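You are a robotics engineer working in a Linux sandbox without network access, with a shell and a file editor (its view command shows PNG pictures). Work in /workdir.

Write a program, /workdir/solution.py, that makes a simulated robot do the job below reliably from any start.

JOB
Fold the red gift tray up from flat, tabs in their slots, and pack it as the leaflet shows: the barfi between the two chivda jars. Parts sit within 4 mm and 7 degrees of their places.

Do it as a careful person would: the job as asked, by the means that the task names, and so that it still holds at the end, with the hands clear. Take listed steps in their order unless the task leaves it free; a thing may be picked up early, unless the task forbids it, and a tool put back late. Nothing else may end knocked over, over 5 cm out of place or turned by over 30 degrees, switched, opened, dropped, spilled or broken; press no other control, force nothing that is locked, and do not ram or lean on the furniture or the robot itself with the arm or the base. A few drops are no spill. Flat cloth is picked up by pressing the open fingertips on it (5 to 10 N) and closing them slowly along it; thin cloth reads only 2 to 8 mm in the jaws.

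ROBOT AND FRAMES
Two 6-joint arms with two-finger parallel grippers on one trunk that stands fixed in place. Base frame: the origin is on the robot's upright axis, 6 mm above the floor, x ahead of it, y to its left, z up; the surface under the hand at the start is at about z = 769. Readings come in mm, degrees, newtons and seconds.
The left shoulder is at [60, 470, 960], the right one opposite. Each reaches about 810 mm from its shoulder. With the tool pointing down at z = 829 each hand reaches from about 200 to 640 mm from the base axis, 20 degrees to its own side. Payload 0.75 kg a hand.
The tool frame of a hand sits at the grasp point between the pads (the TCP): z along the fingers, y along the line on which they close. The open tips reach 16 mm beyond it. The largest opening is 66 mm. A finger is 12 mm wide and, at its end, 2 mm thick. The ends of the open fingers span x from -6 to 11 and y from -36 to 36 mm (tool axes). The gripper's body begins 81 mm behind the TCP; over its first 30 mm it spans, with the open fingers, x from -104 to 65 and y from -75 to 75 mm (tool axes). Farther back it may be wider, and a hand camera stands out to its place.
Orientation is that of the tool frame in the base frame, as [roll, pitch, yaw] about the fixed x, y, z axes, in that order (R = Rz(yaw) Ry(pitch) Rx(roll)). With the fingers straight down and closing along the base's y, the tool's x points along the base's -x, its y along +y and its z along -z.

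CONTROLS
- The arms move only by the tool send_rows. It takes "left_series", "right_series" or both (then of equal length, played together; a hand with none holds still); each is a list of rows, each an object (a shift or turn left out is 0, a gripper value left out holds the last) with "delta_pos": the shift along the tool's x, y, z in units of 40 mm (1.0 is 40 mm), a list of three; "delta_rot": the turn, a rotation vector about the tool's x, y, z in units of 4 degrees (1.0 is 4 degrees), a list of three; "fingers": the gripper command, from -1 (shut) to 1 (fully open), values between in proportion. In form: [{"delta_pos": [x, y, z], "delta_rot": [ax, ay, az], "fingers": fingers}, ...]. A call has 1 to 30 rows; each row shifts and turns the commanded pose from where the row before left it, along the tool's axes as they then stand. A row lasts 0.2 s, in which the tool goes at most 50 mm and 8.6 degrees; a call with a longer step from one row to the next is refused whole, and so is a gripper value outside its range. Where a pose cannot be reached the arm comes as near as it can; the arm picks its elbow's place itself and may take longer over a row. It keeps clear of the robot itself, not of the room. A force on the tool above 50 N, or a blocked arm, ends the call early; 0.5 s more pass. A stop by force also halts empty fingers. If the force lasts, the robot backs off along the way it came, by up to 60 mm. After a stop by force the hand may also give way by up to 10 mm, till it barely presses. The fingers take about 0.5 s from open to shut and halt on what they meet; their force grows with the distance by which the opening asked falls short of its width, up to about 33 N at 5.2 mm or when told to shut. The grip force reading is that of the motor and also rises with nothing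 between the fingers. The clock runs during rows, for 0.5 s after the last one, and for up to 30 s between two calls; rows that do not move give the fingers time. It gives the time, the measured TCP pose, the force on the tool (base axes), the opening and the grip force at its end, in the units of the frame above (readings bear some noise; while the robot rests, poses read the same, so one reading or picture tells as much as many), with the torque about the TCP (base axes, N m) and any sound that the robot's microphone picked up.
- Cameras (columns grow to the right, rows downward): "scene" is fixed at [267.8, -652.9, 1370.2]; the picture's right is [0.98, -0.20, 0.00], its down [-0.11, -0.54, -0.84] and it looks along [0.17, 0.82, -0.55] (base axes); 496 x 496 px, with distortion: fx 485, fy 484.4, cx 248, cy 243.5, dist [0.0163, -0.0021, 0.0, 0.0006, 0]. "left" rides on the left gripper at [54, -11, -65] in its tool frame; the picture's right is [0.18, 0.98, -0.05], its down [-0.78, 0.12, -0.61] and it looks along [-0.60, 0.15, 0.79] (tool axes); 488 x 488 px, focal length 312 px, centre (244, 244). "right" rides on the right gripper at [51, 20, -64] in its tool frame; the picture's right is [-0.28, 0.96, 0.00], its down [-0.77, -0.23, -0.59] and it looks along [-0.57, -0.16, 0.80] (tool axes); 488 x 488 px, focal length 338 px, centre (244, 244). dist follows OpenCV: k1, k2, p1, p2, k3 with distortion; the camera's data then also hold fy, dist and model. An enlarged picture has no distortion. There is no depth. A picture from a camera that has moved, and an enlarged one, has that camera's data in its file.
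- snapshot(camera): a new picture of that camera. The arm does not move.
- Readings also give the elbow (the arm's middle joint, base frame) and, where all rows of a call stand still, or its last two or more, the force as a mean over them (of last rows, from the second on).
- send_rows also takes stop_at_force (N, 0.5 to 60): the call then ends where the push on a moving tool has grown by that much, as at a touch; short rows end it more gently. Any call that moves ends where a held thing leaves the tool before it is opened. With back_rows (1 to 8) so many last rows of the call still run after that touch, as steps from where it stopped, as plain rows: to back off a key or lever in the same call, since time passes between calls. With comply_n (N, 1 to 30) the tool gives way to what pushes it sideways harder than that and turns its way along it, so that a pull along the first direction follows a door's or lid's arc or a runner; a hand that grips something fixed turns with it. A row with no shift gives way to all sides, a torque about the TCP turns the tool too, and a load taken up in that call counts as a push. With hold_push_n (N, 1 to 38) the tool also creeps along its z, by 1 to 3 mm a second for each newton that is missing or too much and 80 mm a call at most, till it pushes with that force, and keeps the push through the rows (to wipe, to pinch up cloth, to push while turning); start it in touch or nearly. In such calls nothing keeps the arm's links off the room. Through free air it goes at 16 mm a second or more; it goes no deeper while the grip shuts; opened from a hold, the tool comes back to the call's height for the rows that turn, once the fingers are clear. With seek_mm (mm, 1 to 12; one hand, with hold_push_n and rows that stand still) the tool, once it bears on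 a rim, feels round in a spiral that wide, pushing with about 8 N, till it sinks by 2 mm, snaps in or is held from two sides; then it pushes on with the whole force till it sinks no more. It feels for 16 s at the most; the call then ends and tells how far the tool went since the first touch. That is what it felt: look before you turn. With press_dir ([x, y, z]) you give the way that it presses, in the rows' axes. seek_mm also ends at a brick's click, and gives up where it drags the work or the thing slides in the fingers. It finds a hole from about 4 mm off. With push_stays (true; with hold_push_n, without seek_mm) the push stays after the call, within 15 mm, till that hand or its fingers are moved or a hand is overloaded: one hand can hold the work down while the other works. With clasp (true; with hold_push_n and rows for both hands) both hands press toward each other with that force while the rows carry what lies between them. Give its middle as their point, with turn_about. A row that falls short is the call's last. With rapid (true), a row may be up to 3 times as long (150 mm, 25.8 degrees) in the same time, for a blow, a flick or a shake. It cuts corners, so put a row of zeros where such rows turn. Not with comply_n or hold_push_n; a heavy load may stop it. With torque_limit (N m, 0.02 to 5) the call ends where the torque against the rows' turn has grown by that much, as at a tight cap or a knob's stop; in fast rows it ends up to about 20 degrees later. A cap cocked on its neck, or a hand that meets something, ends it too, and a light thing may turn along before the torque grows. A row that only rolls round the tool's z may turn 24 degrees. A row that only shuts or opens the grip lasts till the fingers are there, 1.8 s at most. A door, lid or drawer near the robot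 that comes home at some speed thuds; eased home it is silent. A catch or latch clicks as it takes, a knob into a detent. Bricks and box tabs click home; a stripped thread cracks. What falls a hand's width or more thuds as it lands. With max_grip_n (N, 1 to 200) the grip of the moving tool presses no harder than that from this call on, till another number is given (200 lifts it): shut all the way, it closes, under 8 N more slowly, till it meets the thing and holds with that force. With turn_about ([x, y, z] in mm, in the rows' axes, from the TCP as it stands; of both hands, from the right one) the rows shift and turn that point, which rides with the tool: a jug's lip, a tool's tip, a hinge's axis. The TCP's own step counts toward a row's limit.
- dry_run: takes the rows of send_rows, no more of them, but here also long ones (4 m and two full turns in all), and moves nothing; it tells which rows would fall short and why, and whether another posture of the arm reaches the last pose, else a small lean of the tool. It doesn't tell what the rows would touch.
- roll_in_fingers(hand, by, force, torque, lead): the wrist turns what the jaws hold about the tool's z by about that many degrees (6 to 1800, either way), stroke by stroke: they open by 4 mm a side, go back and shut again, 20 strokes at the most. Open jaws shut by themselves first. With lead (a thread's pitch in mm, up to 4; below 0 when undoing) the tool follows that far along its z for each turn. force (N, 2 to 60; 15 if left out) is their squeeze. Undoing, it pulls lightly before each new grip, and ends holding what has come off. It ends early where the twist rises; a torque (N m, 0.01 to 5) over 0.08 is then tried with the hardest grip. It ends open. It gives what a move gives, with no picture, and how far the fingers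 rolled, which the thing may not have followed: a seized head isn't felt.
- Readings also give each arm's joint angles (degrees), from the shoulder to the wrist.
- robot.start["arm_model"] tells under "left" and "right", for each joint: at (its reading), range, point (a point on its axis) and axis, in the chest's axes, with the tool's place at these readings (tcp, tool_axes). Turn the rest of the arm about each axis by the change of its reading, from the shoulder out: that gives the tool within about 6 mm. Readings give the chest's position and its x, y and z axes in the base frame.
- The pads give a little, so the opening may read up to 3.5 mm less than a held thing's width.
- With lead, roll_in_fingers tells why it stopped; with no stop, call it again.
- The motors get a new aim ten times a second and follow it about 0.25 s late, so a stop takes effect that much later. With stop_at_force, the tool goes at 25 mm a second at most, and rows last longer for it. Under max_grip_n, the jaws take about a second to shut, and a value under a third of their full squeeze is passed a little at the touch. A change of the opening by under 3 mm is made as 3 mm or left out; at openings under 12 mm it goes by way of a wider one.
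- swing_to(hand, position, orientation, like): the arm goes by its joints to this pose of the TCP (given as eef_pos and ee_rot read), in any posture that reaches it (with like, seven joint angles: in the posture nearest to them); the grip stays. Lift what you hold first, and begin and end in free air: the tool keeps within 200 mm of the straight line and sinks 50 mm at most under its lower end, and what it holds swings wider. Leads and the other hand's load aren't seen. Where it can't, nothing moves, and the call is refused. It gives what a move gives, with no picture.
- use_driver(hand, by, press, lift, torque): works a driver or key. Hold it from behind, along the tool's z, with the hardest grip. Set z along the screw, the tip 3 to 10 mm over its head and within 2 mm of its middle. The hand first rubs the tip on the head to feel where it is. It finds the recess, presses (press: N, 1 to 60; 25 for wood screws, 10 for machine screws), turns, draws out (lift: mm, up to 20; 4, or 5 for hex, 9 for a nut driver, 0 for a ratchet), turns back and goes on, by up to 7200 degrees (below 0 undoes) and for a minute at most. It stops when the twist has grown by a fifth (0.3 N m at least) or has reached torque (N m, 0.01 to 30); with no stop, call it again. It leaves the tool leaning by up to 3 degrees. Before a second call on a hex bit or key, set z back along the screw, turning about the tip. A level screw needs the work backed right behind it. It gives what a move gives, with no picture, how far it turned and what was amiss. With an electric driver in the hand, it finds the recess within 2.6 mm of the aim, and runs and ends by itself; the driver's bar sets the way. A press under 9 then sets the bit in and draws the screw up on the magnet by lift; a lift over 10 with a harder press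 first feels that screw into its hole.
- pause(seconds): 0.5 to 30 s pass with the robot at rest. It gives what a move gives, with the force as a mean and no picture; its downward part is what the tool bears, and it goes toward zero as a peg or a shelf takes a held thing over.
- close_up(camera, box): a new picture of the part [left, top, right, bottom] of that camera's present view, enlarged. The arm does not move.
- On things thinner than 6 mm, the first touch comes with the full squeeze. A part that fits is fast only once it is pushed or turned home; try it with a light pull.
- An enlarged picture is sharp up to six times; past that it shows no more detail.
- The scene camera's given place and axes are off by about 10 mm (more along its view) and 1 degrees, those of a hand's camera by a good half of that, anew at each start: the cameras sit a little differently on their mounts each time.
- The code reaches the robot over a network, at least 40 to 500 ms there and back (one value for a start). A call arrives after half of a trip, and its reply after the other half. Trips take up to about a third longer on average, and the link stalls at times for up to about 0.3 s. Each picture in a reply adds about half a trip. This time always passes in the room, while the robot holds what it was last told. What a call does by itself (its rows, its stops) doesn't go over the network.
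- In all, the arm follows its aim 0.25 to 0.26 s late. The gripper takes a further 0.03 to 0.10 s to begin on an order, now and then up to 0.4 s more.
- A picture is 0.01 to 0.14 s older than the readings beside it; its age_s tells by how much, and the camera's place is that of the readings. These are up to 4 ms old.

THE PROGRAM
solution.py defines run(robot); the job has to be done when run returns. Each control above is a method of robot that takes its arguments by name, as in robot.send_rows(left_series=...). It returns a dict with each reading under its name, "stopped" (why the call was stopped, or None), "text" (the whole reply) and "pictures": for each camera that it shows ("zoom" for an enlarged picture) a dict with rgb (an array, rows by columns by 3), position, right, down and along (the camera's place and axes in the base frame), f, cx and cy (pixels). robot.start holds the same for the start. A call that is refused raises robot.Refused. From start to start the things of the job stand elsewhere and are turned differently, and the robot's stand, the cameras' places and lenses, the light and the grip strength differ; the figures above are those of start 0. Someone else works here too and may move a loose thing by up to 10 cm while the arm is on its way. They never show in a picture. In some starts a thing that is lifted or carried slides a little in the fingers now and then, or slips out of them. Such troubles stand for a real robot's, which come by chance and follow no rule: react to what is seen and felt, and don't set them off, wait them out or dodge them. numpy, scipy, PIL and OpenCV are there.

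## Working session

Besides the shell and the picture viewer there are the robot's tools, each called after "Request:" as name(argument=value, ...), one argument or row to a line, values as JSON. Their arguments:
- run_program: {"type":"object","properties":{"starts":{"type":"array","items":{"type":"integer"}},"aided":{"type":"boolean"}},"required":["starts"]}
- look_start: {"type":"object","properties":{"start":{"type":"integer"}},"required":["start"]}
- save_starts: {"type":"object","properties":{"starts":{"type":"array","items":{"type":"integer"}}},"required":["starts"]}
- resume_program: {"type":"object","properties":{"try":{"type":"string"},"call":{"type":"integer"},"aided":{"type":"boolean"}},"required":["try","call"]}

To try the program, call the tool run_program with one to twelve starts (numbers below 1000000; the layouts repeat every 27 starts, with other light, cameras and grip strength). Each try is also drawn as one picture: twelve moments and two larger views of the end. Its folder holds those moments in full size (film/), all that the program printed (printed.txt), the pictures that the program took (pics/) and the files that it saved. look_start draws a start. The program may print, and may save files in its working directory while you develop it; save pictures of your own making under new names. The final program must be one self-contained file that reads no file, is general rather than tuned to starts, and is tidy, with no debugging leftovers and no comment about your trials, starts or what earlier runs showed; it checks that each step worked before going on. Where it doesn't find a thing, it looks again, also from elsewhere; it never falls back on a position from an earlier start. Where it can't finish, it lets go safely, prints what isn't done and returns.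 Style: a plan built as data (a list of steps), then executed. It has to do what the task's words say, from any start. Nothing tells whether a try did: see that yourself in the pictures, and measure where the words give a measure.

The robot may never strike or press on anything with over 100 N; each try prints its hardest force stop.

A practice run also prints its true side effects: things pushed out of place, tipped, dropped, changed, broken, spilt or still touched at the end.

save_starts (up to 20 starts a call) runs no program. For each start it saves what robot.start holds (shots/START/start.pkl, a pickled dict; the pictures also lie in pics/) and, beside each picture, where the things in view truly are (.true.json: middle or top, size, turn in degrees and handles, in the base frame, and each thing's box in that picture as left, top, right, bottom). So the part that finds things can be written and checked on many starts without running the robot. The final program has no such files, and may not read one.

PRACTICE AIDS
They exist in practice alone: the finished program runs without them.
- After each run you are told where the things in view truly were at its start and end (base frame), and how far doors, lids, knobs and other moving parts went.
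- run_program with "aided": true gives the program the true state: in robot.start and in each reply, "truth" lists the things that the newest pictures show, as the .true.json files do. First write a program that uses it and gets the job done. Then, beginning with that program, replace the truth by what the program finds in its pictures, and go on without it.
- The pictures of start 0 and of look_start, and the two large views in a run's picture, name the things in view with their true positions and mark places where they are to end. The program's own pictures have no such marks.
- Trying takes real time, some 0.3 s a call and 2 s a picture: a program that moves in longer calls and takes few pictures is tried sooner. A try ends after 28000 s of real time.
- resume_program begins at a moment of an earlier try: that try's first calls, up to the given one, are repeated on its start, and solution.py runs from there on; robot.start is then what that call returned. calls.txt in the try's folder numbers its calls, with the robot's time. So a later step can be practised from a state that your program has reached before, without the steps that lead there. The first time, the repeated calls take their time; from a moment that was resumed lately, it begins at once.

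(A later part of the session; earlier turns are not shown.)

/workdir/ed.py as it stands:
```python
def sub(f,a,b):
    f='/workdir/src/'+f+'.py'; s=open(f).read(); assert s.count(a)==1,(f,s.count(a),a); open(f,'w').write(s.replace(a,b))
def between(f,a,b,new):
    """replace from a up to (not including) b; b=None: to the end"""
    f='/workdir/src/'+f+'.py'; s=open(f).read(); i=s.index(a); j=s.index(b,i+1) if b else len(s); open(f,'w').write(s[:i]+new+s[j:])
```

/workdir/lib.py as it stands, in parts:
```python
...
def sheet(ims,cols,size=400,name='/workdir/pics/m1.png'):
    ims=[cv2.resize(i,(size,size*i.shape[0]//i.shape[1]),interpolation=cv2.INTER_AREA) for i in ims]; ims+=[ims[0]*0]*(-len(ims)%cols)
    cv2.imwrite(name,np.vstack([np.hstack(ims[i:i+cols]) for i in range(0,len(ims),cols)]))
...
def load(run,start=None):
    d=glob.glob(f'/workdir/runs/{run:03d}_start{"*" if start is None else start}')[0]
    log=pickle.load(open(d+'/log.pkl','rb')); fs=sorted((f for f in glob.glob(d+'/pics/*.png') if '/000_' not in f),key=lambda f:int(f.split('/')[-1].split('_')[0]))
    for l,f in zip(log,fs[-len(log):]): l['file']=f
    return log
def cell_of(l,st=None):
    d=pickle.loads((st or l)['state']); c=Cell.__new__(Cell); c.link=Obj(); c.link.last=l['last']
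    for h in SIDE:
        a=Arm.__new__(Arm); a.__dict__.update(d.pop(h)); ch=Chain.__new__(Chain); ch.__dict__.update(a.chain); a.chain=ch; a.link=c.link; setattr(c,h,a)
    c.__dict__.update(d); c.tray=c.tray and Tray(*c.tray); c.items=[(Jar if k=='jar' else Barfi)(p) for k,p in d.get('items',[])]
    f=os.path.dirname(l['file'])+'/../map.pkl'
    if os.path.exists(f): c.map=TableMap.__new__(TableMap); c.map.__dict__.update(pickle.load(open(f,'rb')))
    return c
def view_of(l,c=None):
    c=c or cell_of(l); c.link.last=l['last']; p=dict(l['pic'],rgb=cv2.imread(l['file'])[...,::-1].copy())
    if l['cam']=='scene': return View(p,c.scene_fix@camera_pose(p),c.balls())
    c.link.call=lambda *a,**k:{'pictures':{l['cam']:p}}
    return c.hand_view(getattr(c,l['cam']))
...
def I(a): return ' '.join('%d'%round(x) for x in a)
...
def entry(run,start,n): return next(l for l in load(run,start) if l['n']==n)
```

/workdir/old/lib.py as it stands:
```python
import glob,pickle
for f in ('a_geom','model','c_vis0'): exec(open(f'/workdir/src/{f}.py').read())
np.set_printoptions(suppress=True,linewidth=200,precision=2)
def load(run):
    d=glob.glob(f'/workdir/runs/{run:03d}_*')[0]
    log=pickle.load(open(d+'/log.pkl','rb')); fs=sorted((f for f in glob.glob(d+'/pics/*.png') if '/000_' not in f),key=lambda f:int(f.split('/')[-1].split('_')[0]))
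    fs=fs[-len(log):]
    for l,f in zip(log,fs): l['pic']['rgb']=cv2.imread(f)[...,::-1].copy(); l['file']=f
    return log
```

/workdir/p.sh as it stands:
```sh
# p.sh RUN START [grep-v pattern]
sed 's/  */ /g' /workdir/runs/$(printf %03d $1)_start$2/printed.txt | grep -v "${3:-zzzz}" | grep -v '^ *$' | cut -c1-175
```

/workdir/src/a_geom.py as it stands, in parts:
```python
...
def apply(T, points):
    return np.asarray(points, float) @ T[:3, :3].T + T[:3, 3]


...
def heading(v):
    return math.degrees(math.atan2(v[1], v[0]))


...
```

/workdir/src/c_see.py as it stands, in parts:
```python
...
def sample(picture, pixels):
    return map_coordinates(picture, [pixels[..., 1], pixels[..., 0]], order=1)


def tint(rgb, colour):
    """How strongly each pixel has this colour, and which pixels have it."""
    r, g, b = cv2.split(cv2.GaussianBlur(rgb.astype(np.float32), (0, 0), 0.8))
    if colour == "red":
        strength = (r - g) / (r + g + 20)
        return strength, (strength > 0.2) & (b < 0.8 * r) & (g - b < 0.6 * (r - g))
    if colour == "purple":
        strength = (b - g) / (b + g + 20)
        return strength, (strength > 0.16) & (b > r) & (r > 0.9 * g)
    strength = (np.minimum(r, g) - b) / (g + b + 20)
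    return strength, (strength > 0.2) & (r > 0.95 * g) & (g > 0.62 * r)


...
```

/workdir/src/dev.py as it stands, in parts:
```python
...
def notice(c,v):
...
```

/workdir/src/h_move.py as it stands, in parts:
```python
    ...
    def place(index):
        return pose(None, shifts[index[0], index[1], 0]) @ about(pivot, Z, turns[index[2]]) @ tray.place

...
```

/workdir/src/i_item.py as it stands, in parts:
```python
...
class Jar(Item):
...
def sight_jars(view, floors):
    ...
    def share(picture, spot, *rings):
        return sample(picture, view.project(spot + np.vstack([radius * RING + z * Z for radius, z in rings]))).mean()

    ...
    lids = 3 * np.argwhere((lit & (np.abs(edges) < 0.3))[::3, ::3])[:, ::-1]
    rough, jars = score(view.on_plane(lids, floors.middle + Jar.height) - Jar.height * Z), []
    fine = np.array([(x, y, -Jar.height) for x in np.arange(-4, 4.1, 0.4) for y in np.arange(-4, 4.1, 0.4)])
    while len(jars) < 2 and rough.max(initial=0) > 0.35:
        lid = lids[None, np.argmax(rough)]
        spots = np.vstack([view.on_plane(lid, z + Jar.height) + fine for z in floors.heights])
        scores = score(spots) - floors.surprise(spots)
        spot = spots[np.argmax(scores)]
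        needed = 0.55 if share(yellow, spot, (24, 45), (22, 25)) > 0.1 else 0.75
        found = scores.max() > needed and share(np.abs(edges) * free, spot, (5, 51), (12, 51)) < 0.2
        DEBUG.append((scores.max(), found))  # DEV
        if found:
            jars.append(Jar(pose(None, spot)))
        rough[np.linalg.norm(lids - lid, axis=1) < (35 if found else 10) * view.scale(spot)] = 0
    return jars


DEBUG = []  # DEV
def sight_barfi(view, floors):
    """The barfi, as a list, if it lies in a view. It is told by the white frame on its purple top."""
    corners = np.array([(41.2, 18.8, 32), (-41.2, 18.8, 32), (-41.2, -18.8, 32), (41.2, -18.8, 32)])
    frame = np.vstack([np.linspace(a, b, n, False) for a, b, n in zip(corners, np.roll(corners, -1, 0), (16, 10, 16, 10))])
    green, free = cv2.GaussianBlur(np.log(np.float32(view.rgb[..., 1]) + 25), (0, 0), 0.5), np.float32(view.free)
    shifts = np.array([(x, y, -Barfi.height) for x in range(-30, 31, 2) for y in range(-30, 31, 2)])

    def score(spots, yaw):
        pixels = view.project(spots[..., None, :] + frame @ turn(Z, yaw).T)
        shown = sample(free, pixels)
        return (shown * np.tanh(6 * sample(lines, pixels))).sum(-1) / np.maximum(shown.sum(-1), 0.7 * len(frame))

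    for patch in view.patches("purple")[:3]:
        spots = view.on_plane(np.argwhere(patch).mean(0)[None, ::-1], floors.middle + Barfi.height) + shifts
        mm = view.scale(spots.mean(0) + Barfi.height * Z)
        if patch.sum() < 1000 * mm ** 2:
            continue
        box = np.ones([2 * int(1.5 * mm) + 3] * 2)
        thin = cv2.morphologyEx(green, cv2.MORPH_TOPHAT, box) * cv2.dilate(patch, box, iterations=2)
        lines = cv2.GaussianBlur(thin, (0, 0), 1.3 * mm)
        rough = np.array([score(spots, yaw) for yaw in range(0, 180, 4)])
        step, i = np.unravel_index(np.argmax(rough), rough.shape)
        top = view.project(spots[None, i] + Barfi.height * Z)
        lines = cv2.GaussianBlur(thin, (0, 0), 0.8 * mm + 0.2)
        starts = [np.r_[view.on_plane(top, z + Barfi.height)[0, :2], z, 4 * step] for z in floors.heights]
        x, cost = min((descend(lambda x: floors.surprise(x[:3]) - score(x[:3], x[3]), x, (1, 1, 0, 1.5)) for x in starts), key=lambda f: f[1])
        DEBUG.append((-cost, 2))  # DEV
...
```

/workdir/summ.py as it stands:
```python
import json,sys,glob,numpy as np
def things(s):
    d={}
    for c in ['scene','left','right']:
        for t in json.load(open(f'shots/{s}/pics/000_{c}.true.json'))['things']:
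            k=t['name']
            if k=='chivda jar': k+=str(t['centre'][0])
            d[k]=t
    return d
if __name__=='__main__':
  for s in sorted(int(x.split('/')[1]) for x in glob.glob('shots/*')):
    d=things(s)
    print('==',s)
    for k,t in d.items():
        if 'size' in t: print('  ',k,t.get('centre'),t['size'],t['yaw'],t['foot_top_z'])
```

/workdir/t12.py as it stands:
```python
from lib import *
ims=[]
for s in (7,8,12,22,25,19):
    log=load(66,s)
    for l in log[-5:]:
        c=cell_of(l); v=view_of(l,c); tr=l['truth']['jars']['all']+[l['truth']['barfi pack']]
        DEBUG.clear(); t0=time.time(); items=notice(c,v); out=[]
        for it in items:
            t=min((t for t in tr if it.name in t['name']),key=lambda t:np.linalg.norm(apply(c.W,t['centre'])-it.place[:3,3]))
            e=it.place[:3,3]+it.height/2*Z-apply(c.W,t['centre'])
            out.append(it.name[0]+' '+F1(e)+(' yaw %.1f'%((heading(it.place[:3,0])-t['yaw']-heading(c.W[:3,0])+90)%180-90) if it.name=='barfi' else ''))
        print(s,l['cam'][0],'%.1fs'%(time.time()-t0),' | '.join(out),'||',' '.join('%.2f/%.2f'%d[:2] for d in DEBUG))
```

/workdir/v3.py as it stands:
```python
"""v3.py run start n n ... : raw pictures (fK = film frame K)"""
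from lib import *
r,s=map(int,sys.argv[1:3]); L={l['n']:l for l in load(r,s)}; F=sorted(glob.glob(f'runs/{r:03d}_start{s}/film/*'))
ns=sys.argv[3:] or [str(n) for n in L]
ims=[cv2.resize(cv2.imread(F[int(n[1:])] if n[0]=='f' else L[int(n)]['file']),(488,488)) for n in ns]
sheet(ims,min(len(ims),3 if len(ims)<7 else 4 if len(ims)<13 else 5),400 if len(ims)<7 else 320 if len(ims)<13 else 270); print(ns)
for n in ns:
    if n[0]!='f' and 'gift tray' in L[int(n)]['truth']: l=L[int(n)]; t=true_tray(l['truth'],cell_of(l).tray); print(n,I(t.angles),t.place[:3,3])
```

```bash
cd /workdir && sh p.sh 76 1 'roll_end\|tuck_in\|glance\|^>' | cut -c1-150 | sed -n '3,26p'; echo; sh p.sh 76 6 'glance\|^>' | cut -c1-150 | sed -n '3,52p'
```

```text
#38 t55 cal at 447 293 81 | 0 0 0 0 0 0 0 0 0 0 0 0 | ex 0 || err 0.0 0.0 0.0 -0.0 | 0 0 0 0 0 0 0 0 0 0 0 0
#49 t74 look at 438 292 85 | 2 20 0 1 2 2 -1 0 0 0 0 1 | ex 99 1 99 1 || err 0.3 -1.0 0.0 -0.0 | 0 20 0 0 1 1 0 0 0 0 0 0
#60 t94 look at 431 292 86 | 2 28 1 3 1 2 -1 0 0 0 0 1 | ex 99 1 99 1 || err 0.8 -0.2 0.0 -0.6 | 0 30 0 0 1 1 0 0 0 0 0 0
 STOPPED stopped in row 22 (left hand): the held thing left the tool; the commanded pose is now the measured one
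#70 t113 look at 422 292 85 | 0 51 1 0 1 2 -1 0 0 0 0 2 | ex 99 1 99 1 || err 1.3 0.4 0.0 -0.4 | 0 52 0 0 1 1 0 0 0 0 0 0
 STOPPED stopped in row 12 (left hand): the held thing left the tool; the commanded pose is now the measured one
#81 t135 look at 416 292 85 | 0 72 0 -1 2 -1 0 0 0 0 0 2 | ex 99 1 99 1 || err 0.8 -0.5 0.0 -0.4 | 0 72 0 -1 1 -1 0 0 0 0 0 0
#92 t154 look at 420 291 85 | 20 71 2 -1 0 -1 0 0 0 -1 0 1 | ex 99 1 98 1 || err 0.4 -0.5 0.0 -0.2 | 19 72 1 -1 0 -1 0 0 0 0 0 0
#103 t174 look at 422 291 85 | 29 71 2 -1 0 -1 0 0 0 0 0 1 | ex 99 1 99 1 || err 0.3 -0.6 0.0 -0.2 | 29 72 1 -1 0 -1 0 0 0 0 0 0
#114 t195 look at 421 293 86 | 51 71 1 -1 -1 -1 0 0 0 0 0 1 | ex 99 1 99 1 || err 0.8 -0.3 0.0 -0.1 | 51 72 1 -1 0 -1 0 0 0 0 0 0
#126 t220 look at 424 294 86 | 74 66 -1 -1 -2 -1 1 0 1 -1 0 2 | ex 99 1 99 1 || err 0.6 0.5 0.0 0.0 | 73 68 -1 -1 -1 -1 0 0 0 0 0 0
#138 t244 look at 431 294 85 | 82 66 -9 -1 16 -1 0 0 1 -1 0 2 | ex 93 2 93 2 || err 0.6 -0.2 0.0 -0.7 | 81 68 -8 -1 -8 -1 0 0 0 0 0 0
#150 t268 look at 428 294 85 | 79 76 -9 -1 22 -1 0 0 1 -1 0 2 | ex 96 2 96 2 || err 1.2 -0.3 0.0 0.0 | 78 77 -8 -1 -8 -1 0 0 0 0 0 0
#162 t291 look at 417 296 85 | 79 79 -9 0 29 0 1 0 1 -1 0 2 | ex 99 1 99 1 || err 1.0 0.5 0.0 0.2 | 78 80 -8 0 -8 0 0 0 0 0 0 0
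#172 t312 look at 420 284 75 | 82 79 -19 0 29 0 0 0 0 -1 0 2 | ex 89 3 || err 0.9 -0.0 0.0 -0.6 | 81 79 -8 0 -8 0 0 0 0 0 0 0
#183 t329 look at 424 282 76 | 82 78 -9 0 29 0 0 0 18 -1 0 2 | ex 93 2 93 2 || err 0.6 -0.1 0.0 -0.1 | 81 79 -8 0 -8 0 0 0 12 0 0 0
#198 t358 look at 423 280 77 | 82 79 77 0 29 0 0 0 17 -2 0 2 | ex 89 2 88 3 || err 1.7 0.1 0.0 -0.1 | 81 79 73 0 -8 0 0 0 12 0 0 0
#208 t377 look at 423 279 76 | 82 78 73 75 29 0 0 0 16 0 0 2 | ex 89 2 85 6 || err 1.3 -0.3 0.0 -0.3 | 81 79 73 74 -8 0 0 0 12 0 0 0
 HEARD click, click
#232 t434 look at 420 276 77 | 88 87 90 90 30 0 90 90 90 -1 0 2 | ex 90 3 98 2 79 20 || err 1.2 0.0 0.0 0.0 | 88 88 90 90 -8 0 90 94 85 0 0 0
#243 t460 look at 371 279 57 | 88 89 0 -8 90 90 0 0 2 90 90 90 | ex 99 2 || err 1.6 -0.2 0.0 0.1 | 88 90 0 -8 90 90 0 0 0 90 94 85
#254 t478 look at 372 276 58 | 88 89 -4 -8 90 90 1 0 3 90 90 90 | ex 88 5 98 2 || err 1.7 0.3 0.0 -0.8 | 88 90 0 -8 90 90 0 0 12 90 94 85
#265 t495 look at 372 272 59 | 89 88 -6 -9 90 90 3 0 4 90 90 90 | ex 98 2 98 2 || err 1.0 0.1 0.0 0.1 | 88 90 0 -8 90 90 0 -1 17 90 94 85
#276 t514 look at 373 268 60 | 89 88 -8 -9 90 90 2 0 21 90 90 90 | ex 99 2 99 2 || err 1.0 0.8 0.0 0.1 | 88 90 0 -8 90 90 0 0 28 90 94 85

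#38 t67 cal at 389 344 95 | 0 0 0 0 0 0 0 0 0 0 0 0 | ex 0 || err 0.0 0.0 0.0 -0.0 | 0 0 0 0 0 0 0 0 0 0 0 0
#49 t88 look at 384 342 97 | 0 20 0 0 2 2 -1 0 1 0 0 1 | ex 99 2 99 2 || err 0.7 -0.3 0.0 0.6 | 0 20 0 0 1 1 0 0 0 0 0 0
#60 t111 look at 374 342 97 | 0 18 -1 -1 2 2 -1 0 1 0 0 1 | ex 99 2 99 2 || err 0.1 -1.0 0.0 -0.2 | 0 17 0 0 1 1 0 0 0 0 0 0
#70 t127 look at 402 339 96 | 0 19 0 0 2 2 -1 0 1 0 0 2 | ex 99 2 99 2 99 2 99 2 99 2 99 2 99 2 99 2 99 2 || err 0.3 -0.7 0.0 -0.1 | 0 18 0 0 1 1 0 0 
#81 t152 look at 396 340 96 | 0 27 0 1 2 3 -1 0 1 0 0 1 | ex 99 2 99 2 || err 0.8 -0.3 0.0 -0.2 | 0 29 0 0 1 1 0 0 0 0 0 0
 STOPPED stopped in row 22 (left hand): the held thing left the tool; the commanded pose is now the measured one
#91 t175 look at 395 339 95 | 0 51 0 1 2 1 -1 0 1 -1 0 2 | ex 99 2 99 2 || err 0.8 -0.7 0.0 0.2 | 0 52 0 0 1 1 0 0 0 0 0 0
#103 t203 look at 392 339 95 | 0 76 0 -1 2 -2 -1 0 1 -1 0 2 | ex 99 2 99 2 || err 0.6 -0.8 0.0 0.3 | 0 76 0 -1 1 -1 0 0 0 0 0 0
#114 t225 look at 393 339 95 | 19 75 1 -1 1 -2 -1 0 1 -1 0 2 | ex 99 2 99 2 || err 0.2 -0.9 0.0 -0.3 | 20 76 0 -1 1 -1 0 0 0 0 0 0
#125 t248 look at 393 339 95 | 40 75 0 -1 0 -2 -1 0 1 0 0 2 | ex 99 2 99 2 || err 0.7 -0.7 0.0 0.6 | 39 76 0 -1 1 -1 0 0 0 0 0 0
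#136 t273 look at 393 340 95 | 63 72 0 -1 -1 -2 -1 0 1 0 0 2 | ex 99 1 99 1 || err 0.2 -0.4 0.0 0.5 | 62 73 0 -1 1 -1 0 0 0 0 0 0
#148 t300 look at 395 340 95 | 78 72 -6 -1 -7 -2 -1 0 2 -1 0 2 | ex 99 2 99 2 || err -0.2 -0.7 0.0 0.6 | 77 72 -6 -1 -6 -1 0 0 0 0 0 0
#160 t327 look at 387 340 95 | 77 80 -6 0 -7 -1 -1 0 2 -1 0 2 | ex 99 2 99 2 || err 0.3 -1.1 0.0 -0.2 | 76 80 -6 0 -6 0 0 0 0 0 0 0
#170 t348 look at 357 299 85 | 78 79 -6 0 -7 -1 -1 0 1 -1 0 2 | ex 99 2 || err -0.0 -0.4 0.0 0.4 | 77 80 -6 0 -6 0 0 0 0 0 0 0
#181 t369 look at 358 299 86 | 77 80 -6 0 -7 -1 1 0 6 -1 0 2 | ex 99 2 99 2 || err 0.5 -1.4 0.0 0.6 | 77 80 -6 0 -6 0 0 0 12 0 0 0
#192 t391 look at 359 296 86 | 78 79 -6 0 -7 -1 -1 0 23 0 0 1 | ex 99 2 99 2 || err 0.4 -0.6 0.0 0.1 | 77 80 -6 0 -6 0 0 0 23 0 0 0
#207 t423 look at 358 296 86 | 76 80 75 0 -8 0 -2 0 23 0 0 1 | ex 97 2 85 3 || err 0.8 -1.0 0.0 0.4 | 76 80 74 0 -6 0 0 0 23 0 0 0
#217 t446 look at 359 295 87 | 76 79 74 77 -8 0 -1 0 23 0 0 1 | ex 95 1 92 5 || err 0.4 -1.5 0.0 0.5 | 76 79 74 74 -6 0 0 0 23 0 0 0
 #219 l roll_end tips 255.8 -1.8 14.4 / 255.8 -1.8 14.4 err 0.8 -1.8 0.4 F -4 5 3 w 0.0 16.2
 #220 l roll_end tips 230.5 2.0 1.9 / 230.5 2.0 1.9 err -0.5 1.9 -1.0 F 5 -4 -6 w 0.0 16.5
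 #221 l roll_end tips 130.0 1.2 109.4 / 161.6 1.2 75.7 err 0.7 1.3 -0.2 F 6 -6 -4 w 46.2 0.0
 #222 l roll_end tips 62.2 0.5 62.3 / 111.5 0.3 28.8 err 0.6 0.5 5.9 F 5 2 17 w 59.6 3.2
 #223 l tuck_in tips 62.2 0.6 59.0 / 115.3 -0.0 23.1 err 4.0 0.4 3.6 F 6 0 24 w 64.2 3.9
 #224 l tuck_in tips 67.9 0.4 55.2 / 109.9 0.2 25.2 err 4.5 0.5 1.4 F 2 4 19 w 51.6 18.3
 #225 l tuck_in tips 65.9 0.3 51.8 / 115.8 -0.1 23.9 err 4.6 0.4 4.2 F 4 -1 13 w 57.1 2.9
 #226 l tuck_in tips 72.1 0.0 48.1 / 109.9 -0.2 26.1 err 5.1 0.1 2.6 F 2 4 22 w 43.7 17.3
 #227 l tuck_in tips 67.4 0.9 42.7 / 112.4 0.5 22.8 err 1.2 0.8 3.0 F 2 -4 10 w 49.2 2.6
 #228 l tuck_in tips 74.0 0.8 40.0 / 109.6 0.5 23.5 err 3.6 0.8 1.3 F 1 1 12 w 39.3 17.3
 #229 l tuck_in tips 70.1 2.3 35.1 / 111.0 2.1 19.5 err 0.2 2.2 -0.5 F 0 -3 3 w 43.8 2.4
 #230 l tuck_in tips 79.2 2.5 32.7 / 109.4 2.3 21.2 err 4.1 2.5 -1.0 F 1 -1 2 w 32.3 21.5
 #231 l tuck_in tips 75.9 4.2 28.2 / 109.9 4.0 18.1 err -0.1 4.1 -2.1 F 1 -3 0 w 35.5 3.2
 #232 l tuck_in tips 90.8 4.3 23.9 / 108.7 4.2 19.0 err 6.1 4.2 -3.5 F 4 -5 -1 w 18.6 17.4
 #233 l tuck_in tips 87.0 4.7 21.4 / 109.5 4.6 18.2 err -0.9 4.5 -1.9 F 1 2 -4 w 22.7 1.4
 #234 l tuck_in tips 98.2 4.0 20.4 / 108.4 4.0 19.0 err 4.1 3.9 -2.0 F 3 4 0 w 10.3 16.5
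 #235 l tuck_in tips 101.8 3.3 13.0 / 120.8 3.6 19.7 err 1.2 3.3 -4.0 F -5 6 11 w 20.2 22.3
 #236 l tuck_in tips 93.9 3.0 15.9 / 123.0 3.1 25.2 err -2.7 3.0 -1.1 F -5 -6 -6 w 30.5 0.4
 #237 l tuck_in tips 77.5 6.6 25.5 / 110.2 6.6 16.5 err 0.1 6.3 -3.7 F 0 -1 6 w 33.9 0.9
 #238 l tuck_in tips 94.2 7.1 20.7 / 108.9 7.2 17.0 err 7.3 6.9 -5.6 F 4 0 0 w 15.2 21.9
 #239 l tuck_in tips 91.0 5.2 19.5 / 109.5 5.2 17.6 err -0.6 5.0 -2.5 F 2 1 -6 w 18.6 1.2
 #240 l tuck_in tips 99.5 4.8 19.1 / 108.3 4.8 18.3 err 2.7 4.6 -2.3 F 2 1 0 w 8.8 22.3
 #241 l tuck_in tips 101.4 3.9 12.7 / 120.7 4.2 19.7 err 0.8 3.8 -4.3 F -5 7 10 w 20.6 22.1
 #242 l tuck_in tips 94.9 2.9 15.7 / 124.3 2.9 25.2 err -1.6 2.8 -1.2 F -3 -6 -6 w 30.9 0.3
 #243 l tuck_in tips 77.5 7.8 25.2 / 110.2 7.5 16.1 err 0.2 7.3 -4.2 F -1 -1 3 w 34.0 0.2
 #244 l tuck_in tips 94.1 7.5 20.2 / 108.8 7.5 16.5 err 7.2 7.3 -6.2 F 4 0 0 w 15.2 21.5
 #245 l tuck_in tips 91.9 5.9 18.9 / 109.7 5.9 17.1 err 0.0 5.7 -3.1 F 1 1 -6 w 17.9 1.5
 #246 l tuck_in tips 99.6 5.4 18.2 / 108.4 5.4 17.5 err 2.5 5.2 -3.0 F 3 1 0 w 8.8 22.2
 #247 l tuck_in tips 101.4 4.7 12.4 / 120.5 4.8 19.2 err 0.8 4.6 -4.6 F -5 6 9 w 20.3 22.2
 #248 l tuck_in tips 94.7 3.3 15.7 / 123.8 3.3 25.0 err -2.0 3.3 -1.3 F -5 -6 -5 w 30.6 0.7
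 #249 l tuck_in tips 78.1 6.7 26.1 / 110.6 6.5 17.2 err 0.5 6.3 -3.0 F -2 -1 4 w 33.7 0.6
 #250 l tuck_in tips 94.3 7.0 21.6 / 109.1 7.0 17.8 err 7.4 6.8 -4.7 F 4 2 1 w 15.2 22.1
```

```bash
cd /workdir && sh p.sh 76 4 'glance\|^>\|set_down\|roll_end' | cut -c1-150 | sed -n '12,120p' | sed 's/90 90 90 90 90 90 90 90 90 90/../; s/tips .* err/err/'
```

```text
#129 t219 look at 413 287 81 | 77 58 -10 -1 -10 1 0 0 2 -2 0 3 | ex 99 2 99 2 || err 0.7 0.2 0.0 0.6 | 77 58 -10 0 -10 1 0 0 0 0 0 0
#141 t244 look at 405 289 81 | 70 79 -10 -6 -11 -6 0 0 2 -2 0 3 | ex 99 2 99 2 || err 0.7 0.5 0.0 0.6 | 70 78 -10 -6 -10 -6 0 0 0 0 0 0
#152 t263 look at 407 286 82 | 70 79 -10 -6 -11 -6 -1 0 17 -2 0 3 | ex 99 2 99 2 || err 0.9 0.5 0.0 -0.2 | 70 78 -10 -6 -10 -6 0 0 12 0 0 0
#167 t294 look at 407 284 83 | 77 79 77 -6 -11 -7 -1 0 16 -2 0 3 | ex 98 2 96 5 || err 0.3 0.4 0.0 -0.1 | 76 78 75 -6 -10 -6 0 0 12 0 0 0
#177 t316 look at 407 284 82 | 77 75 78 76 -11 -7 -1 0 15 -2 0 3 | ex 97 2 93 6 || err 0.2 -0.0 0.0 0.7 | 76 75 75 74 -10 -6 0 0 12 0 0 0
 #183 l tuck_in err 10.3 -2.5 7.3 F 6 6 28 w 63.7 4.5
 #184 l tuck_in err 6.8 -2.9 7.9 F 1 8 28 w 41.9 27.1
 #185 l tuck_in err 4.0 -3.8 16.2 F 4 4 32 w 47.3 4.9
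 #186 l tuck_in err 3.5 -3.9 15.3 F 1 13 32 w 35.1 32.8
 #187 l tuck_in err -1.5 -4.6 13.8 F 1 3 25 w 39.8 3.8
 #188 l tuck_in err 1.3 -4.4 12.3 F 1 4 25 w 32.5 32.9
 #189 l tuck_in err -1.3 -4.1 7.2 F -1 -2 13 w 34.8 26.2
 #190 l tuck_in err 2.4 -4.1 5.8 F 1 -5 12 w 24.7 29.4
 #191 l tuck_in err -1.5 -1.7 2.3 F -1 -2 4 w 28.1 4.3
 #192 l tuck_in err 5.0 -1.1 0.6 F 2 -1 0 w 12.0 21.7
 #193 l tuck_in err -1.0 -1.6 0.3 F -6 9 19 w 18.5 32.7
 #194 l tuck_in err -1.5 0.3 -0.6 F -3 -9 -4 w 30.7 0.6
 #195 l tuck_in err 0.3 3.8 -6.6 F -1 0 4 w 33.8 1.2
 #196 l tuck_in err 6.3 3.9 -8.6 F 2 -2 3 w 15.6 32.9
 #197 l tuck_in err -0.8 4.0 -5.5 F 0 -2 -4 w 19.5 1.0
 #198 l tuck_in err 3.0 3.9 -5.5 F 0 -3 0 w 8.8 33.2
 HEARD click, click
 #199 l tuck_in err 0.1 2.7 -7.1 F -4 8 10 w 20.0 32.4
 #200 l tuck_in err 0.7 0.3 -1.7 F -3 -9 -3 w 29.9 0.2
#207 t388 look at 403 279 82 | 88 89 90 90 -11 -7 90 90 90 -2 0 3 | ex 93 4 99 3 77 22 || err 0.6 -0.2 0.0 -0.2 | 88 88 90 90 -10 -6 90 94 86 0 0 0
#218 t415 look at 447 157 103 | 88 90 -6 -10 90 90 -1 0 3 90 90 90 | ex 98 2 || err 1.3 -0.6 0.0 -0.3 | 88 90 -6 -10 90 90 0 0 0 90 94 86
#229 t432 look at 450 158 104 | 88 91 -6 -10 90 90 -2 0 18 90 90 90 | ex 99 2 99 2 || err 0.9 -1.0 0.0 0.5 | 88 90 -6 -10 90 90 0 0 12 90 94 86
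#244 t463 look at 448 152 106 | 89 91 80 -10 90 90 -2 0 17 90 90 90 | ex 96 2 96 2 || err 1.6 -1.4 0.0 0.2 | 90 90 74 -9 90 90 0 0 12 90 94 85
#254 t485 look at 447 152 105 | 91 90 80 81 90 90 -1 0 16 90 90 90 | ex 94 2 87 4 || err 1.7 0.5 0.0 0.4 | 90 90 74 75 90 90 0 0 12 90 94 85
 #260 l tuck_in err 5.8 0.9 -9.6 F -1 -1 4 w 63.2 0.8
 #261 l tuck_in err 10.7 1.9 -14.3 F -1 -2 6 w 29.4 33.3
 #262 l tuck_in err 2.4 2.1 -6.5 F 5 4 4 w 33.8 0.1
 #263 l tuck_in err 2.4 2.0 -6.9 F 0 -1 6 w 23.4 33.5
 #264 l tuck_in err 0.8 2.1 -5.4 F 4 4 4 w 27.6 0.7
 #265 l tuck_in err 0.5 1.8 -5.3 F 1 1 3 w 22.9 33.3
 #266 l tuck_in err 0.6 2.1 -5.9 F 5 6 3 w 27.0 0.7
 #267 l tuck_in err 0.4 2.0 -5.8 F 4 3 3 w 22.9 33.0
 #268 l tuck_in err 0.3 2.3 -5.7 F 3 4 3 w 27.3 0.9
 #269 l tuck_in err 0.9 1.8 -5.9 F 0 0 2 w 21.6 32.9
 #270 l tuck_in err 0.9 2.2 -5.6 F 3 2 3 w 25.5 0.9
 #271 l tuck_in err 1.2 2.0 -5.5 F 6 3 4 w 20.5 32.8
 #272 l tuck_in err 0.4 2.4 -5.0 F 4 5 2 w 24.4 0.8
 #273 l tuck_in err 1.4 2.3 -5.0 F 5 5 5 w 18.7 32.4
 #274 l tuck_in err 0.7 2.2 -5.0 F 6 7 3 w 22.6 0.1
 #275 l tuck_in err 1.4 2.0 -5.0 F 6 5 5 w 16.9 33.2
 #276 l tuck_in err 0.0 1.9 -3.6 F 5 5 1 w 21.6 1.2
 #277 l tuck_in err 1.1 1.3 -4.2 F -2 -3 5 w 15.6 33.0
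 #278 l tuck_in err 0.5 1.3 -3.5 F 6 5 1 w 19.8 0.6
 #279 l tuck_in err 1.9 0.2 -3.1 F 0 0 4 w 11.7 32.8
 HEARD click, click
 #280 l tuck_in err -0.2 -0.1 -5.2 F 1 8 13 w 20.0 33.1
 #281 l tuck_in err 0.1 0.4 0.6 F -8 -6 -4 w 29.9 0.2
#288 t563 look at 447 148 105 | 89 89 .. | ex 80 9 98 3 94 53 || err 0.0 -0.8 0.0 0.3 | 89 89 90 90 90 90 90 95 84 90 95 85
#298 t584 look at 452 200 126 | .. 90 90 | ex 99 3 || err 0.1 -0.4 0.0 -0.0 | 90 89 90 90 90 90 90 95 84 90 95 85
#300 t586 seen b 574 -138 10 y24.8 (e 1.8 -3.0) | j 477 -144 10 (e 1.2 -3.5) | j 397 -115 10 (e 0.9 -3.2) || 82b 77j 77j
#303 t591 seen b 577 -140 10 y24.9 (e -1.4 -3.8) || 97b
#305 t593 seen b 573 -142 10 y24.6 (e -0.9 0.3) || 82b
#323 t622 seen j 396 -115 10 (e 1.2 -2.3) || 30b 83j
 lost barfi
#326 t626 look at 452 200 126 | .. 90 90 | ex 98 2 || err 0.2 0.0 0.0 -0.0 | 90 89 90 90 90 90 90 95 84 90 95 85
#326 t626 seen || 
#328 t629 seen b 372 34 0 y58.3 (e -0.5 -0.7) | j 477 -144 10 (e 1.3 -3.9) | j 397 -115 10 (e 1.0 -3.6) || 71b 76j 77j
#330 t632 seen b 372 34 0 y58.5 (e -0.8 -0.3) || 83b
#332 t634 seen b 372 35 0 y58.3 (e -0.1 -0.9) || 92b
 #344 l settle err 1.6 1.6 -2.1 F -1 -1 2 w 44.2 7.2
 #345 l settle err -0.1 -1.4 -1.8 F 0 -1 3 w 44.2 6.7
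 #346 l settle err 0.1 -1.5 -2.3 F 0 -1 3 w 44.2 7.5
 #347 l settle err 0.6 2.7 -1.3 F -1 -1 2 w 44.2 7.4
#353 t666 look at 452 200 126 | .. 90 90 | ex 99 2 || err 0.5 0.1 0.0 0.0 | 90 89 90 90 90 90 90 95 84 90 94 85
#353 t666 seen || 
#355 t669 look at 452 200 126 | .. 90 90 | ex 98 2 || err 0.4 -0.4 0.0 -0.1 | 90 89 90 90 90 90 90 95 84 90 94 85
#355 t669 seen b in -0.5 2.3 y90.7 (e -0.1 -0.5) | j 474 -145 10 (e 1.3 -1.5) || 70b 73j
#359 t676 seen j 398 -120 10 (e -3.7 -1.6) || 82j
#361 t678 seen j 397 -120 10 (e -3.8 -1.1) || 84j
#376 t703 seen j 474 -145 10 (e 1.4 -1.2) | j 374 32 0 (e 0.1 -0.2) || 83j 87j
#378 t705 seen j 474 -145 10 (e 1.6 -0.9) || 81j 83-
 lost jar
#381 t709 look at 452 200 126 | .. 90 90 | ex 99 2 || err 0.1 0.1 0.0 0.0 | 90 89 90 90 90 90 90 95 84 90 94 85
#381 t709 seen j 375 32 0 (e 0.5 -0.9) || 86j
#383 t712 look at 452 200 126 | .. 90 90 | ex 99 3 || err 0.4 -0.3 0.0 -0.0 | 90 89 90 90 90 90 90 95 84 90 94 85
#383 t712 seen b in -0.3 2.4 y90.6 (e 0.2 -0.4) | j 475 -146 10 (e 0.7 -1.7) || 68b 83j
#385 t714 seen j 474 -145 10 (e 2.0 -1.5) | j 375 32 0 (e 0.2 -0.4) || 82j 89j
#387 t716 seen j 474 -144 10 (e 2.2 -1.6) | j 375 32 0 (e 0.2 -0.7) || 82j 82j
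 #399 l settle err 0.6 -0.6 -2.0 F -1 -1 3 w 49.4 10.3
 #400 l settle err 1.0 0.8 -0.4 F 0 0 4 w 49.4 10.4
 #401 l settle err -0.6 1.0 -1.6 F -1 -1 2 w 49.4 10.1
 #402 l settle err 0.5 -0.9 -0.9 F -1 -1 2 w 49.4 9.9
#408 t748 look at 452 200 126 | .. 90 90 | ex 98 2 || err 0.3 -0.1 0.0 0.0 | 90 89 90 90 90 90 90 95 84 90 94 85
#408 t748 seen || 94-
#410 t752 look at 452 200 126 | .. 90 90 | ex 98 2 || err 0.6 -0.4 0.0 -0.0 | 90 89 90 90 90 90 90 95 84 90 94 85
#410 t752 seen b in -0.4 2.4 y90.3 (e 0.1 -0.4) | j in 60.0 -0.6 (e -1.0 0.5) | j 475 -145 10 (e 1.1 -1.6) || 71b 98j 82j
#413 t758 seen j 477 -149 10 (e -3.2 -1.3) || 85j
#415 t760 seen j 476 -149 10 (e -3.1 -0.8) || 85j
#429 t782 seen j 371 31 0 (e -0.4 -0.5) || 90j 36-
#431 t784 seen j 371 31 0 (e -0.4 -0.7) || 83j
 #443 l settle err 1.2 -2.3 -2.2 F -1 -1 4 w 51.0 9.6
 #444 l settle err -0.3 0.7 -2.7 F 1 0 3 w 51.0 9.7
 #445 l settle err 0.5 1.1 -2.8 F -1 0 3 w 51.0 9.6
 #446 l settle err -0.5 -0.6 -2.5 F -1 -2 3 w 51.0 9.3
#452 t816 look at 452 200 126 | .. 90 90 | ex 99 2 || err 0.2 0.1 0.0 -0.0 | 90 89 90 90 90 90 90 95 84 90 94 85
#452 t816 seen j in -61.4 -0.8 (e -0.0 0.4) || 95j 94-
#454 t819 look at 452 200 126 | .. 90 90 | ex 98 2 || err 0.1 -0.2 0.0 -0.1 | 90 89 90 90 90 90 90 95 84 90 94 85
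#454 t819 seen b in -0.5 2.7 y90.3 (e -0.0 -0.1) | j in 60.0 -0.5 (e -1.1 0.6) | j in -61.8 -0.8 (e -0.4 0.3) || 65b 98j 84j
#456 t822 seen b in 0.3 3.2 y90.7 (e 0.8 0.4) | j in 60.3 -0.4 (e -0.7 0.7) | j in -62.4 -0.9 (e -1.0 0.2) || 93b 89j 79j
#458 t824 seen b in 0.3 2.9 y90.5 (e 0.7 0.1) | j in 60.5 -0.9 (e -0.5 0.2) | j in -62.4 -1.3 (e -1.0 -0.1) || 90b 87j 74j
#475 t849 seen j in -61.4 -0.9 (e -0.0 0.3) | j 375 33 0 (e 0.7 -2.8) || 46b 84j 74j
 lost barfi
#478 t853 seen b in 0.6 -1.1 y90.5 (e 1.0 -3.9) | j 376 33 0 (e 0.7 -3.5) | j in -60.5 -3.2 (e 0.9 -2.0) || 78b 86j 73j
#480 t855 seen j 374 31 0 (e -0.4 -0.7) || 88j
```

```bash
cd /workdir && python3 v3.py 76 4 323 353 378 408 452 475 >/dev/null
```

```text
(no output)
```

View /workdir/pics/m1.png

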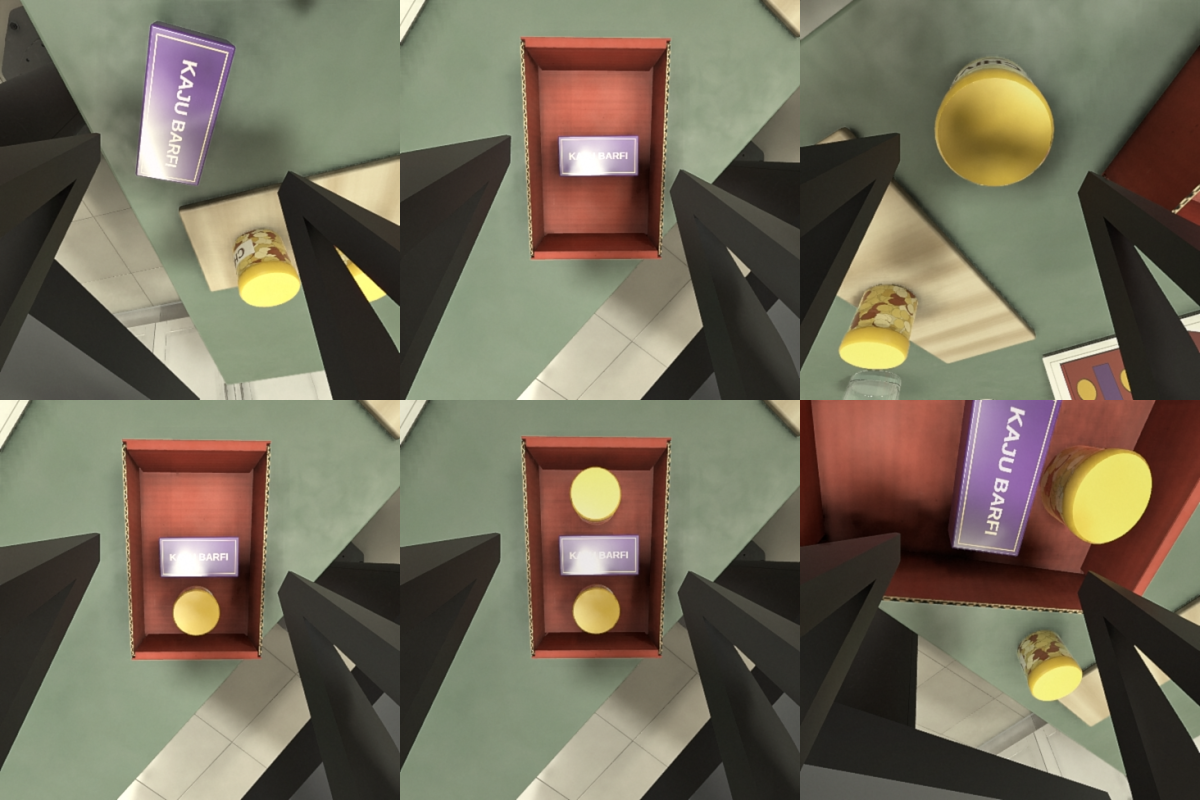

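```bash
cd /workdir && grep -n -A8 'def seat' old/g_end_seat.py; sed -n '/def roll_end/,$p' old/g_end_seat.py | tail -22; python3 - <<'E'
from ed import *
# detectors
sub('c_see','return strength, (strength > 0.16) & (b > r) & (r > 0.9 * g)','return strength, (b > r) & ((strength > 0.16) & (r > 0.9 * g) | (b > g + 32) & (r > g + 12))')
between('i_item','        needed = ','        DEBUG','''        needed = 0.55 if share(yellow, spot, (24, 45), (22, 25)) > 0.1 else 0.75
        found = scores.max() > needed and share(free * (~lit | (np.abs(edges) > 0.75)), spot, (5, 51), (12, 51), (18, 51)) < 0.2
''')
sub('i_item','for x in range(-30, 31, 2) for y in range(-30, 31, 2)])','for x in range(-40, 41, 2) for y in range(-40, 41, 2) if math.hypot(x, y) < 41])')
sub('i_item','''    shifts = np.array([(x, y, -Barfi''','''    glare = np.float32(cv2.erode(view.rgb, np.ones((5, 5))).min(2) > 215)
    shifts = np.array([(x, y, -Barfi''')
sub('i_item','''        return (shown * np.tanh(6 * sample(lines, pixels))).sum(-1)''','''        return (shown * np.tanh(6 * sample(lines + 0.07 * glare, pixels))).sum(-1)''')
sub('i_item','patch.sum() < 1000 * mm ** 2','patch.sum() < 500 * mm ** 2')
sub('i_item','cv2.dilate(patch, box, iterations=2)','cv2.dilate(np.uint8(view.strength > 0.02) | patch, box)')
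E
cat > t17.py <<'E'
from lib import *
# all item views of the given runs: what is detected, against truth
def check(r,s,ns=None):
    d=glob.glob(f'runs/{r:03d}_start{s}')[0]
    ns=ns or [int(x.split()[0][1:]) for x in open(d+'/printed.txt') if ' seen ' in x and x[0]=='#']
    for l in load(r,s):
        if l['n'] not in ns: continue
        c=cell_of(l); v=view_of(l,c); tr=l['truth']['jars']['all']+[l['truth']['barfi pack']]
        DEBUG.clear(); t0=time.time(); items=notice(c,v); out=[]
        for it in items:
            t=min((t for t in tr if it.name in t['name']),key=lambda t:np.linalg.norm(apply(c.W,t['centre'])-it.place[:3,3]))
            e=it.place[:3,3]+it.height/2*Z-apply(c.W,t['centre'])
            out.append(it.name[0]+' '+I(e)+(' y%d'%round((heading(it.place[:3,0])-t['yaw']-heading(c.W[:3,0])+90)%180-90) if it.name=='barfi' else ''))
        print(s,l['n'],l['cam'][0],'%.0fs'%(time.time()-t0),' | '.join(out),'||',' '.join('%d%s'%(100*d[0],'-jb'[int(d[1])]) for d in DEBUG))
if __name__=='__main__':
    for a in sys.argv[1:]:
        r,s,*ns=map(int,a.split(',')); check(r,s,ns)
E
python3 t17.py 76,4,300,323,353,355,378,381,408,452,454,475 74,5,308,321,340,342,355,423; sed -i "s/'%.2f\/%.2f'%d\[:2\]/'%d%s'%(100*d[0],'-jb'[int(d[1])])/; s/F1(e)/I(e)/" t12.py; python3 t12.py
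```

```text
99:def seat_stroke(tray, flip, side):
100-    """The waypoints in which one fingertip keeps the inner wall tucked in, while the other climbs on top and presses it home."""
101-    def tips(inner, outer, lean=12.0, push=(4, 0, 0)):
102-        inner = np.multiply((100 - 0.45 * lean, *inner), (1, side, 1))
103-        across = np.multiply(outer, (1, side, 1)) - inner
104-        width, down = np.linalg.norm(across), turn(Y, -lean) @ -Z
105-        R = facing(down - (down @ across) * across / width ** 2, flip * across)
106-        return tray.place @ at_tip(R, inner, -flip, width), width, tray.place[:3, :3] @ push
107-
    for _ in range(10):  # each squeeze draws the ears a little further down
        arm.go(on_wedge(at, min(arm.opening() + 4, OPEN - 4)), wait=2)
        arm.go(on_wedge(at, arm.opening(), OPEN), step=2, wait=8)
        peek(cell)
        if arm.opening() < 13:
            break
    peek(cell)
    if not 6 < arm.opening() < 22:
        raise Trouble("the end wall did not double over")
    climb, presses = seat_stroke(cell.tray, *way)
    arm.go(*climb, step=6, swivel=5)
    peek(cell)
    for press in presses:
        if cell.link.clicks < clicks + 2:
            arm.go(press, swivel=2, wait=2)
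            peek(cell)
    arm.go(climb[-1][0])
    arm.go(pose(None, cell.tray.place[:3, :3] @ (-10, 0, 4)) @ arm.aim)
    arm.rise(70)
    before = cell.tray
    cell.tray = before.bent(dict.fromkeys(ENDS[1] + [EARS[1, 1], EARS[1, -1]], 90) | dict.fromkeys(WALLS.values(), 87))
    survey(cell, before)
4 300 s 0s b 1 3 0 y0 | j 2 3 0 | j 2 3 0 || 82b 77j 77j
4 323 l 0s b 0 1 0 y-1 | j 1 3 0 || 64b 83j
4 353 l 0s  || 
4 355 l 0s b 0 1 0 y0 | j 0 2 0 || 87b 73j
4 378 l 0s j -1 2 0 | j 0 1 0 || 81j 83j
4 381 l 0s j 0 1 0 || 86j
4 408 l 0s j -1 -1 0 || 94j
4 452 l 0s j -1 0 0 | j -1 -1 0 || 95j 94j
4 454 l 0s b 0 0 0 y0 | j 0 -1 0 | j 0 0 0 || 87b 98j 84j
4 475 l 1s b -1 1 0 y0 | j -1 0 0 | j 1 3 0 || 79b 84j 74j
5 308 l 1s  || 13b 0b
5 321 s 0s b -2 1 0 y-1 | j -1 1 0 | j -1 0 0 || 77b 80j 80j
5 340 l 0s b -1 1 0 y0 | j -3 5 0 || 78b 63j
5 342 l 0s b 0 2 0 y0 || 81b
5 355 l 0s b 0 0 0 y0 || 83b
5 423 l 0s b -1 -1 0 y0 | j 0 -1 0 || 83b 93j
7 s 0.5s b -3 1 0 yaw -0.2 | j -2 0 0 | j -2 0 0 || 80b 79j 80j
7 r 0.5s b -4 -1 0 yaw 0.1 | j -3 0 0 | j -3 0 0 || 87b 85j 84j
7 r 0.5s b -4 -2 0 yaw 0.1 || 89b
7 r 0.9s j -2 0 0 || 5b 5b 86j
7 r 0.9s j -2 0 0 | j -2 0 0 || 25b 6b 86j 80j
8 s 0.5s b 3 4 0 yaw 0.7 | j 3 2 0 | j 3 3 0 || 97b 80j 82j
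8 r 0.5s b 2 2 0 yaw 0.3 | j 3 0 0 | j 3 2 0 || 87b 87j 83j
8 r 0.6s b 3 4 0 yaw 0.7 || 95b
8 r 0.6s j 4 2 0 | j 3 1 0 || 28b 72j 83j
8 r 0.5s b 3 4 0 yaw 0.9 | j 5 5 -7 || 94b 57j
12 s 0.5s b -4 0 1 yaw -0.4 | j -3 0 0 | j -2 1 0 || 94b 79j 80j
12 r 0.6s b -4 0 1 yaw -0.2 | j -2 2 0 | j -3 1 0 || 87b 86j 83j
12 r 0.6s b -3 0 1 yaw -0.8 | j -3 1 0 || 89b 79j
12 r 0.8s j -1 2 0 || 48b 9b 81j
12 r 0.5s b -3 0 1 yaw -0.8 | j -2 3 0 | j -2 1 0 || 89b 75j 82j
22 s 0.4s b 3 2 2 yaw 0.3 | j 2 1 2 || 95b 86j 84-
22 r 0.4s b 5 1 2 yaw 1.2 | j 4 0 2 | j 5 0 2 || 93b 86j 79j
22 r 0.4s b 5 3 2 yaw 0.3 | j 4 2 2 || 98b 87j
22 r 0.5s b 5 2 2 yaw 1.0 | j 3 0 2 | j 5 1 2 || 90b 89j 73j
22 r 0.4s b 6 3 2 yaw 0.8 | j 5 1 2 || 98b 85j
25 s 0.5s b -3 1 0 yaw 0.1 | j -1 0 0 | j -1 1 0 || 94b 77j 82j
25 r 0.5s b -1 0 0 yaw -0.1 | j -2 3 0 | j -1 2 0 || 89b 90j 86j
25 r 0.5s b 0 1 0 yaw 0.5 | j -1 2 0 || 89b 91j
25 r 0.5s b 1 0 0 yaw 0.1 | j 0 1 0 | j -1 1 0 || 84b 85j 88j
25 r 0.5s b 0 1 0 yaw 0.1 | j -1 3 0 | j -1 2 0 || 93b 82j 91j
19 s 0.5s b -2 1 0 yaw -0.3 | j -2 2 0 | j -3 2 0 || 95b 84j 84j
19 r 0.5s b -2 5 0 yaw 0.0 | j -4 3 0 | j -3 5 0 || 93b 94j 85j
19 r 0.6s b 0 4 0 yaw -0.3 | j -1 4 0 || 95b 60j
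19 r 0.5s j 1 4 0 | j -2 4 0 || 26b 78j 88j
19 r 0.5s b 1 5 0 yaw -0.2 | j -1 5 0 || 96b 79j
```

```bash
cd /workdir && cat > t15.py <<'E'
from lib import *
l=entry(76,4,353); c=cell_of(l); v=view_of(l,c)
print(v.rgb[176,200:290:10].tolist()); print(v.rgb[204,200:290:10].tolist())
a=cv2.resize(v.rgb[130:250,185:305,::-1],(480,480),interpolation=cv2.INTER_CUBIC)
l=load(66,22)[-5]; v=view_of(l); b=v.rgb[...,::-1].copy()
l=load(66,12)[-2]; v=view_of(l); d=v.rgb[...,::-1].copy()
sheet([a,b,d],3,480)
E
python3 t15.py
```

```text
[[197, 180, 202], [214, 198, 216], [226, 212, 225], [230, 216, 229], [228, 212, 227], [221, 203, 222], [207, 186, 214], [189, 164, 199], [180, 153, 191]]
[[147, 128, 150], [216, 207, 213], [255, 255, 248], [255, 255, 255], [255, 255, 253], [226, 216, 222], [180, 162, 185], [168, 146, 176], [156, 134, 164]]
```

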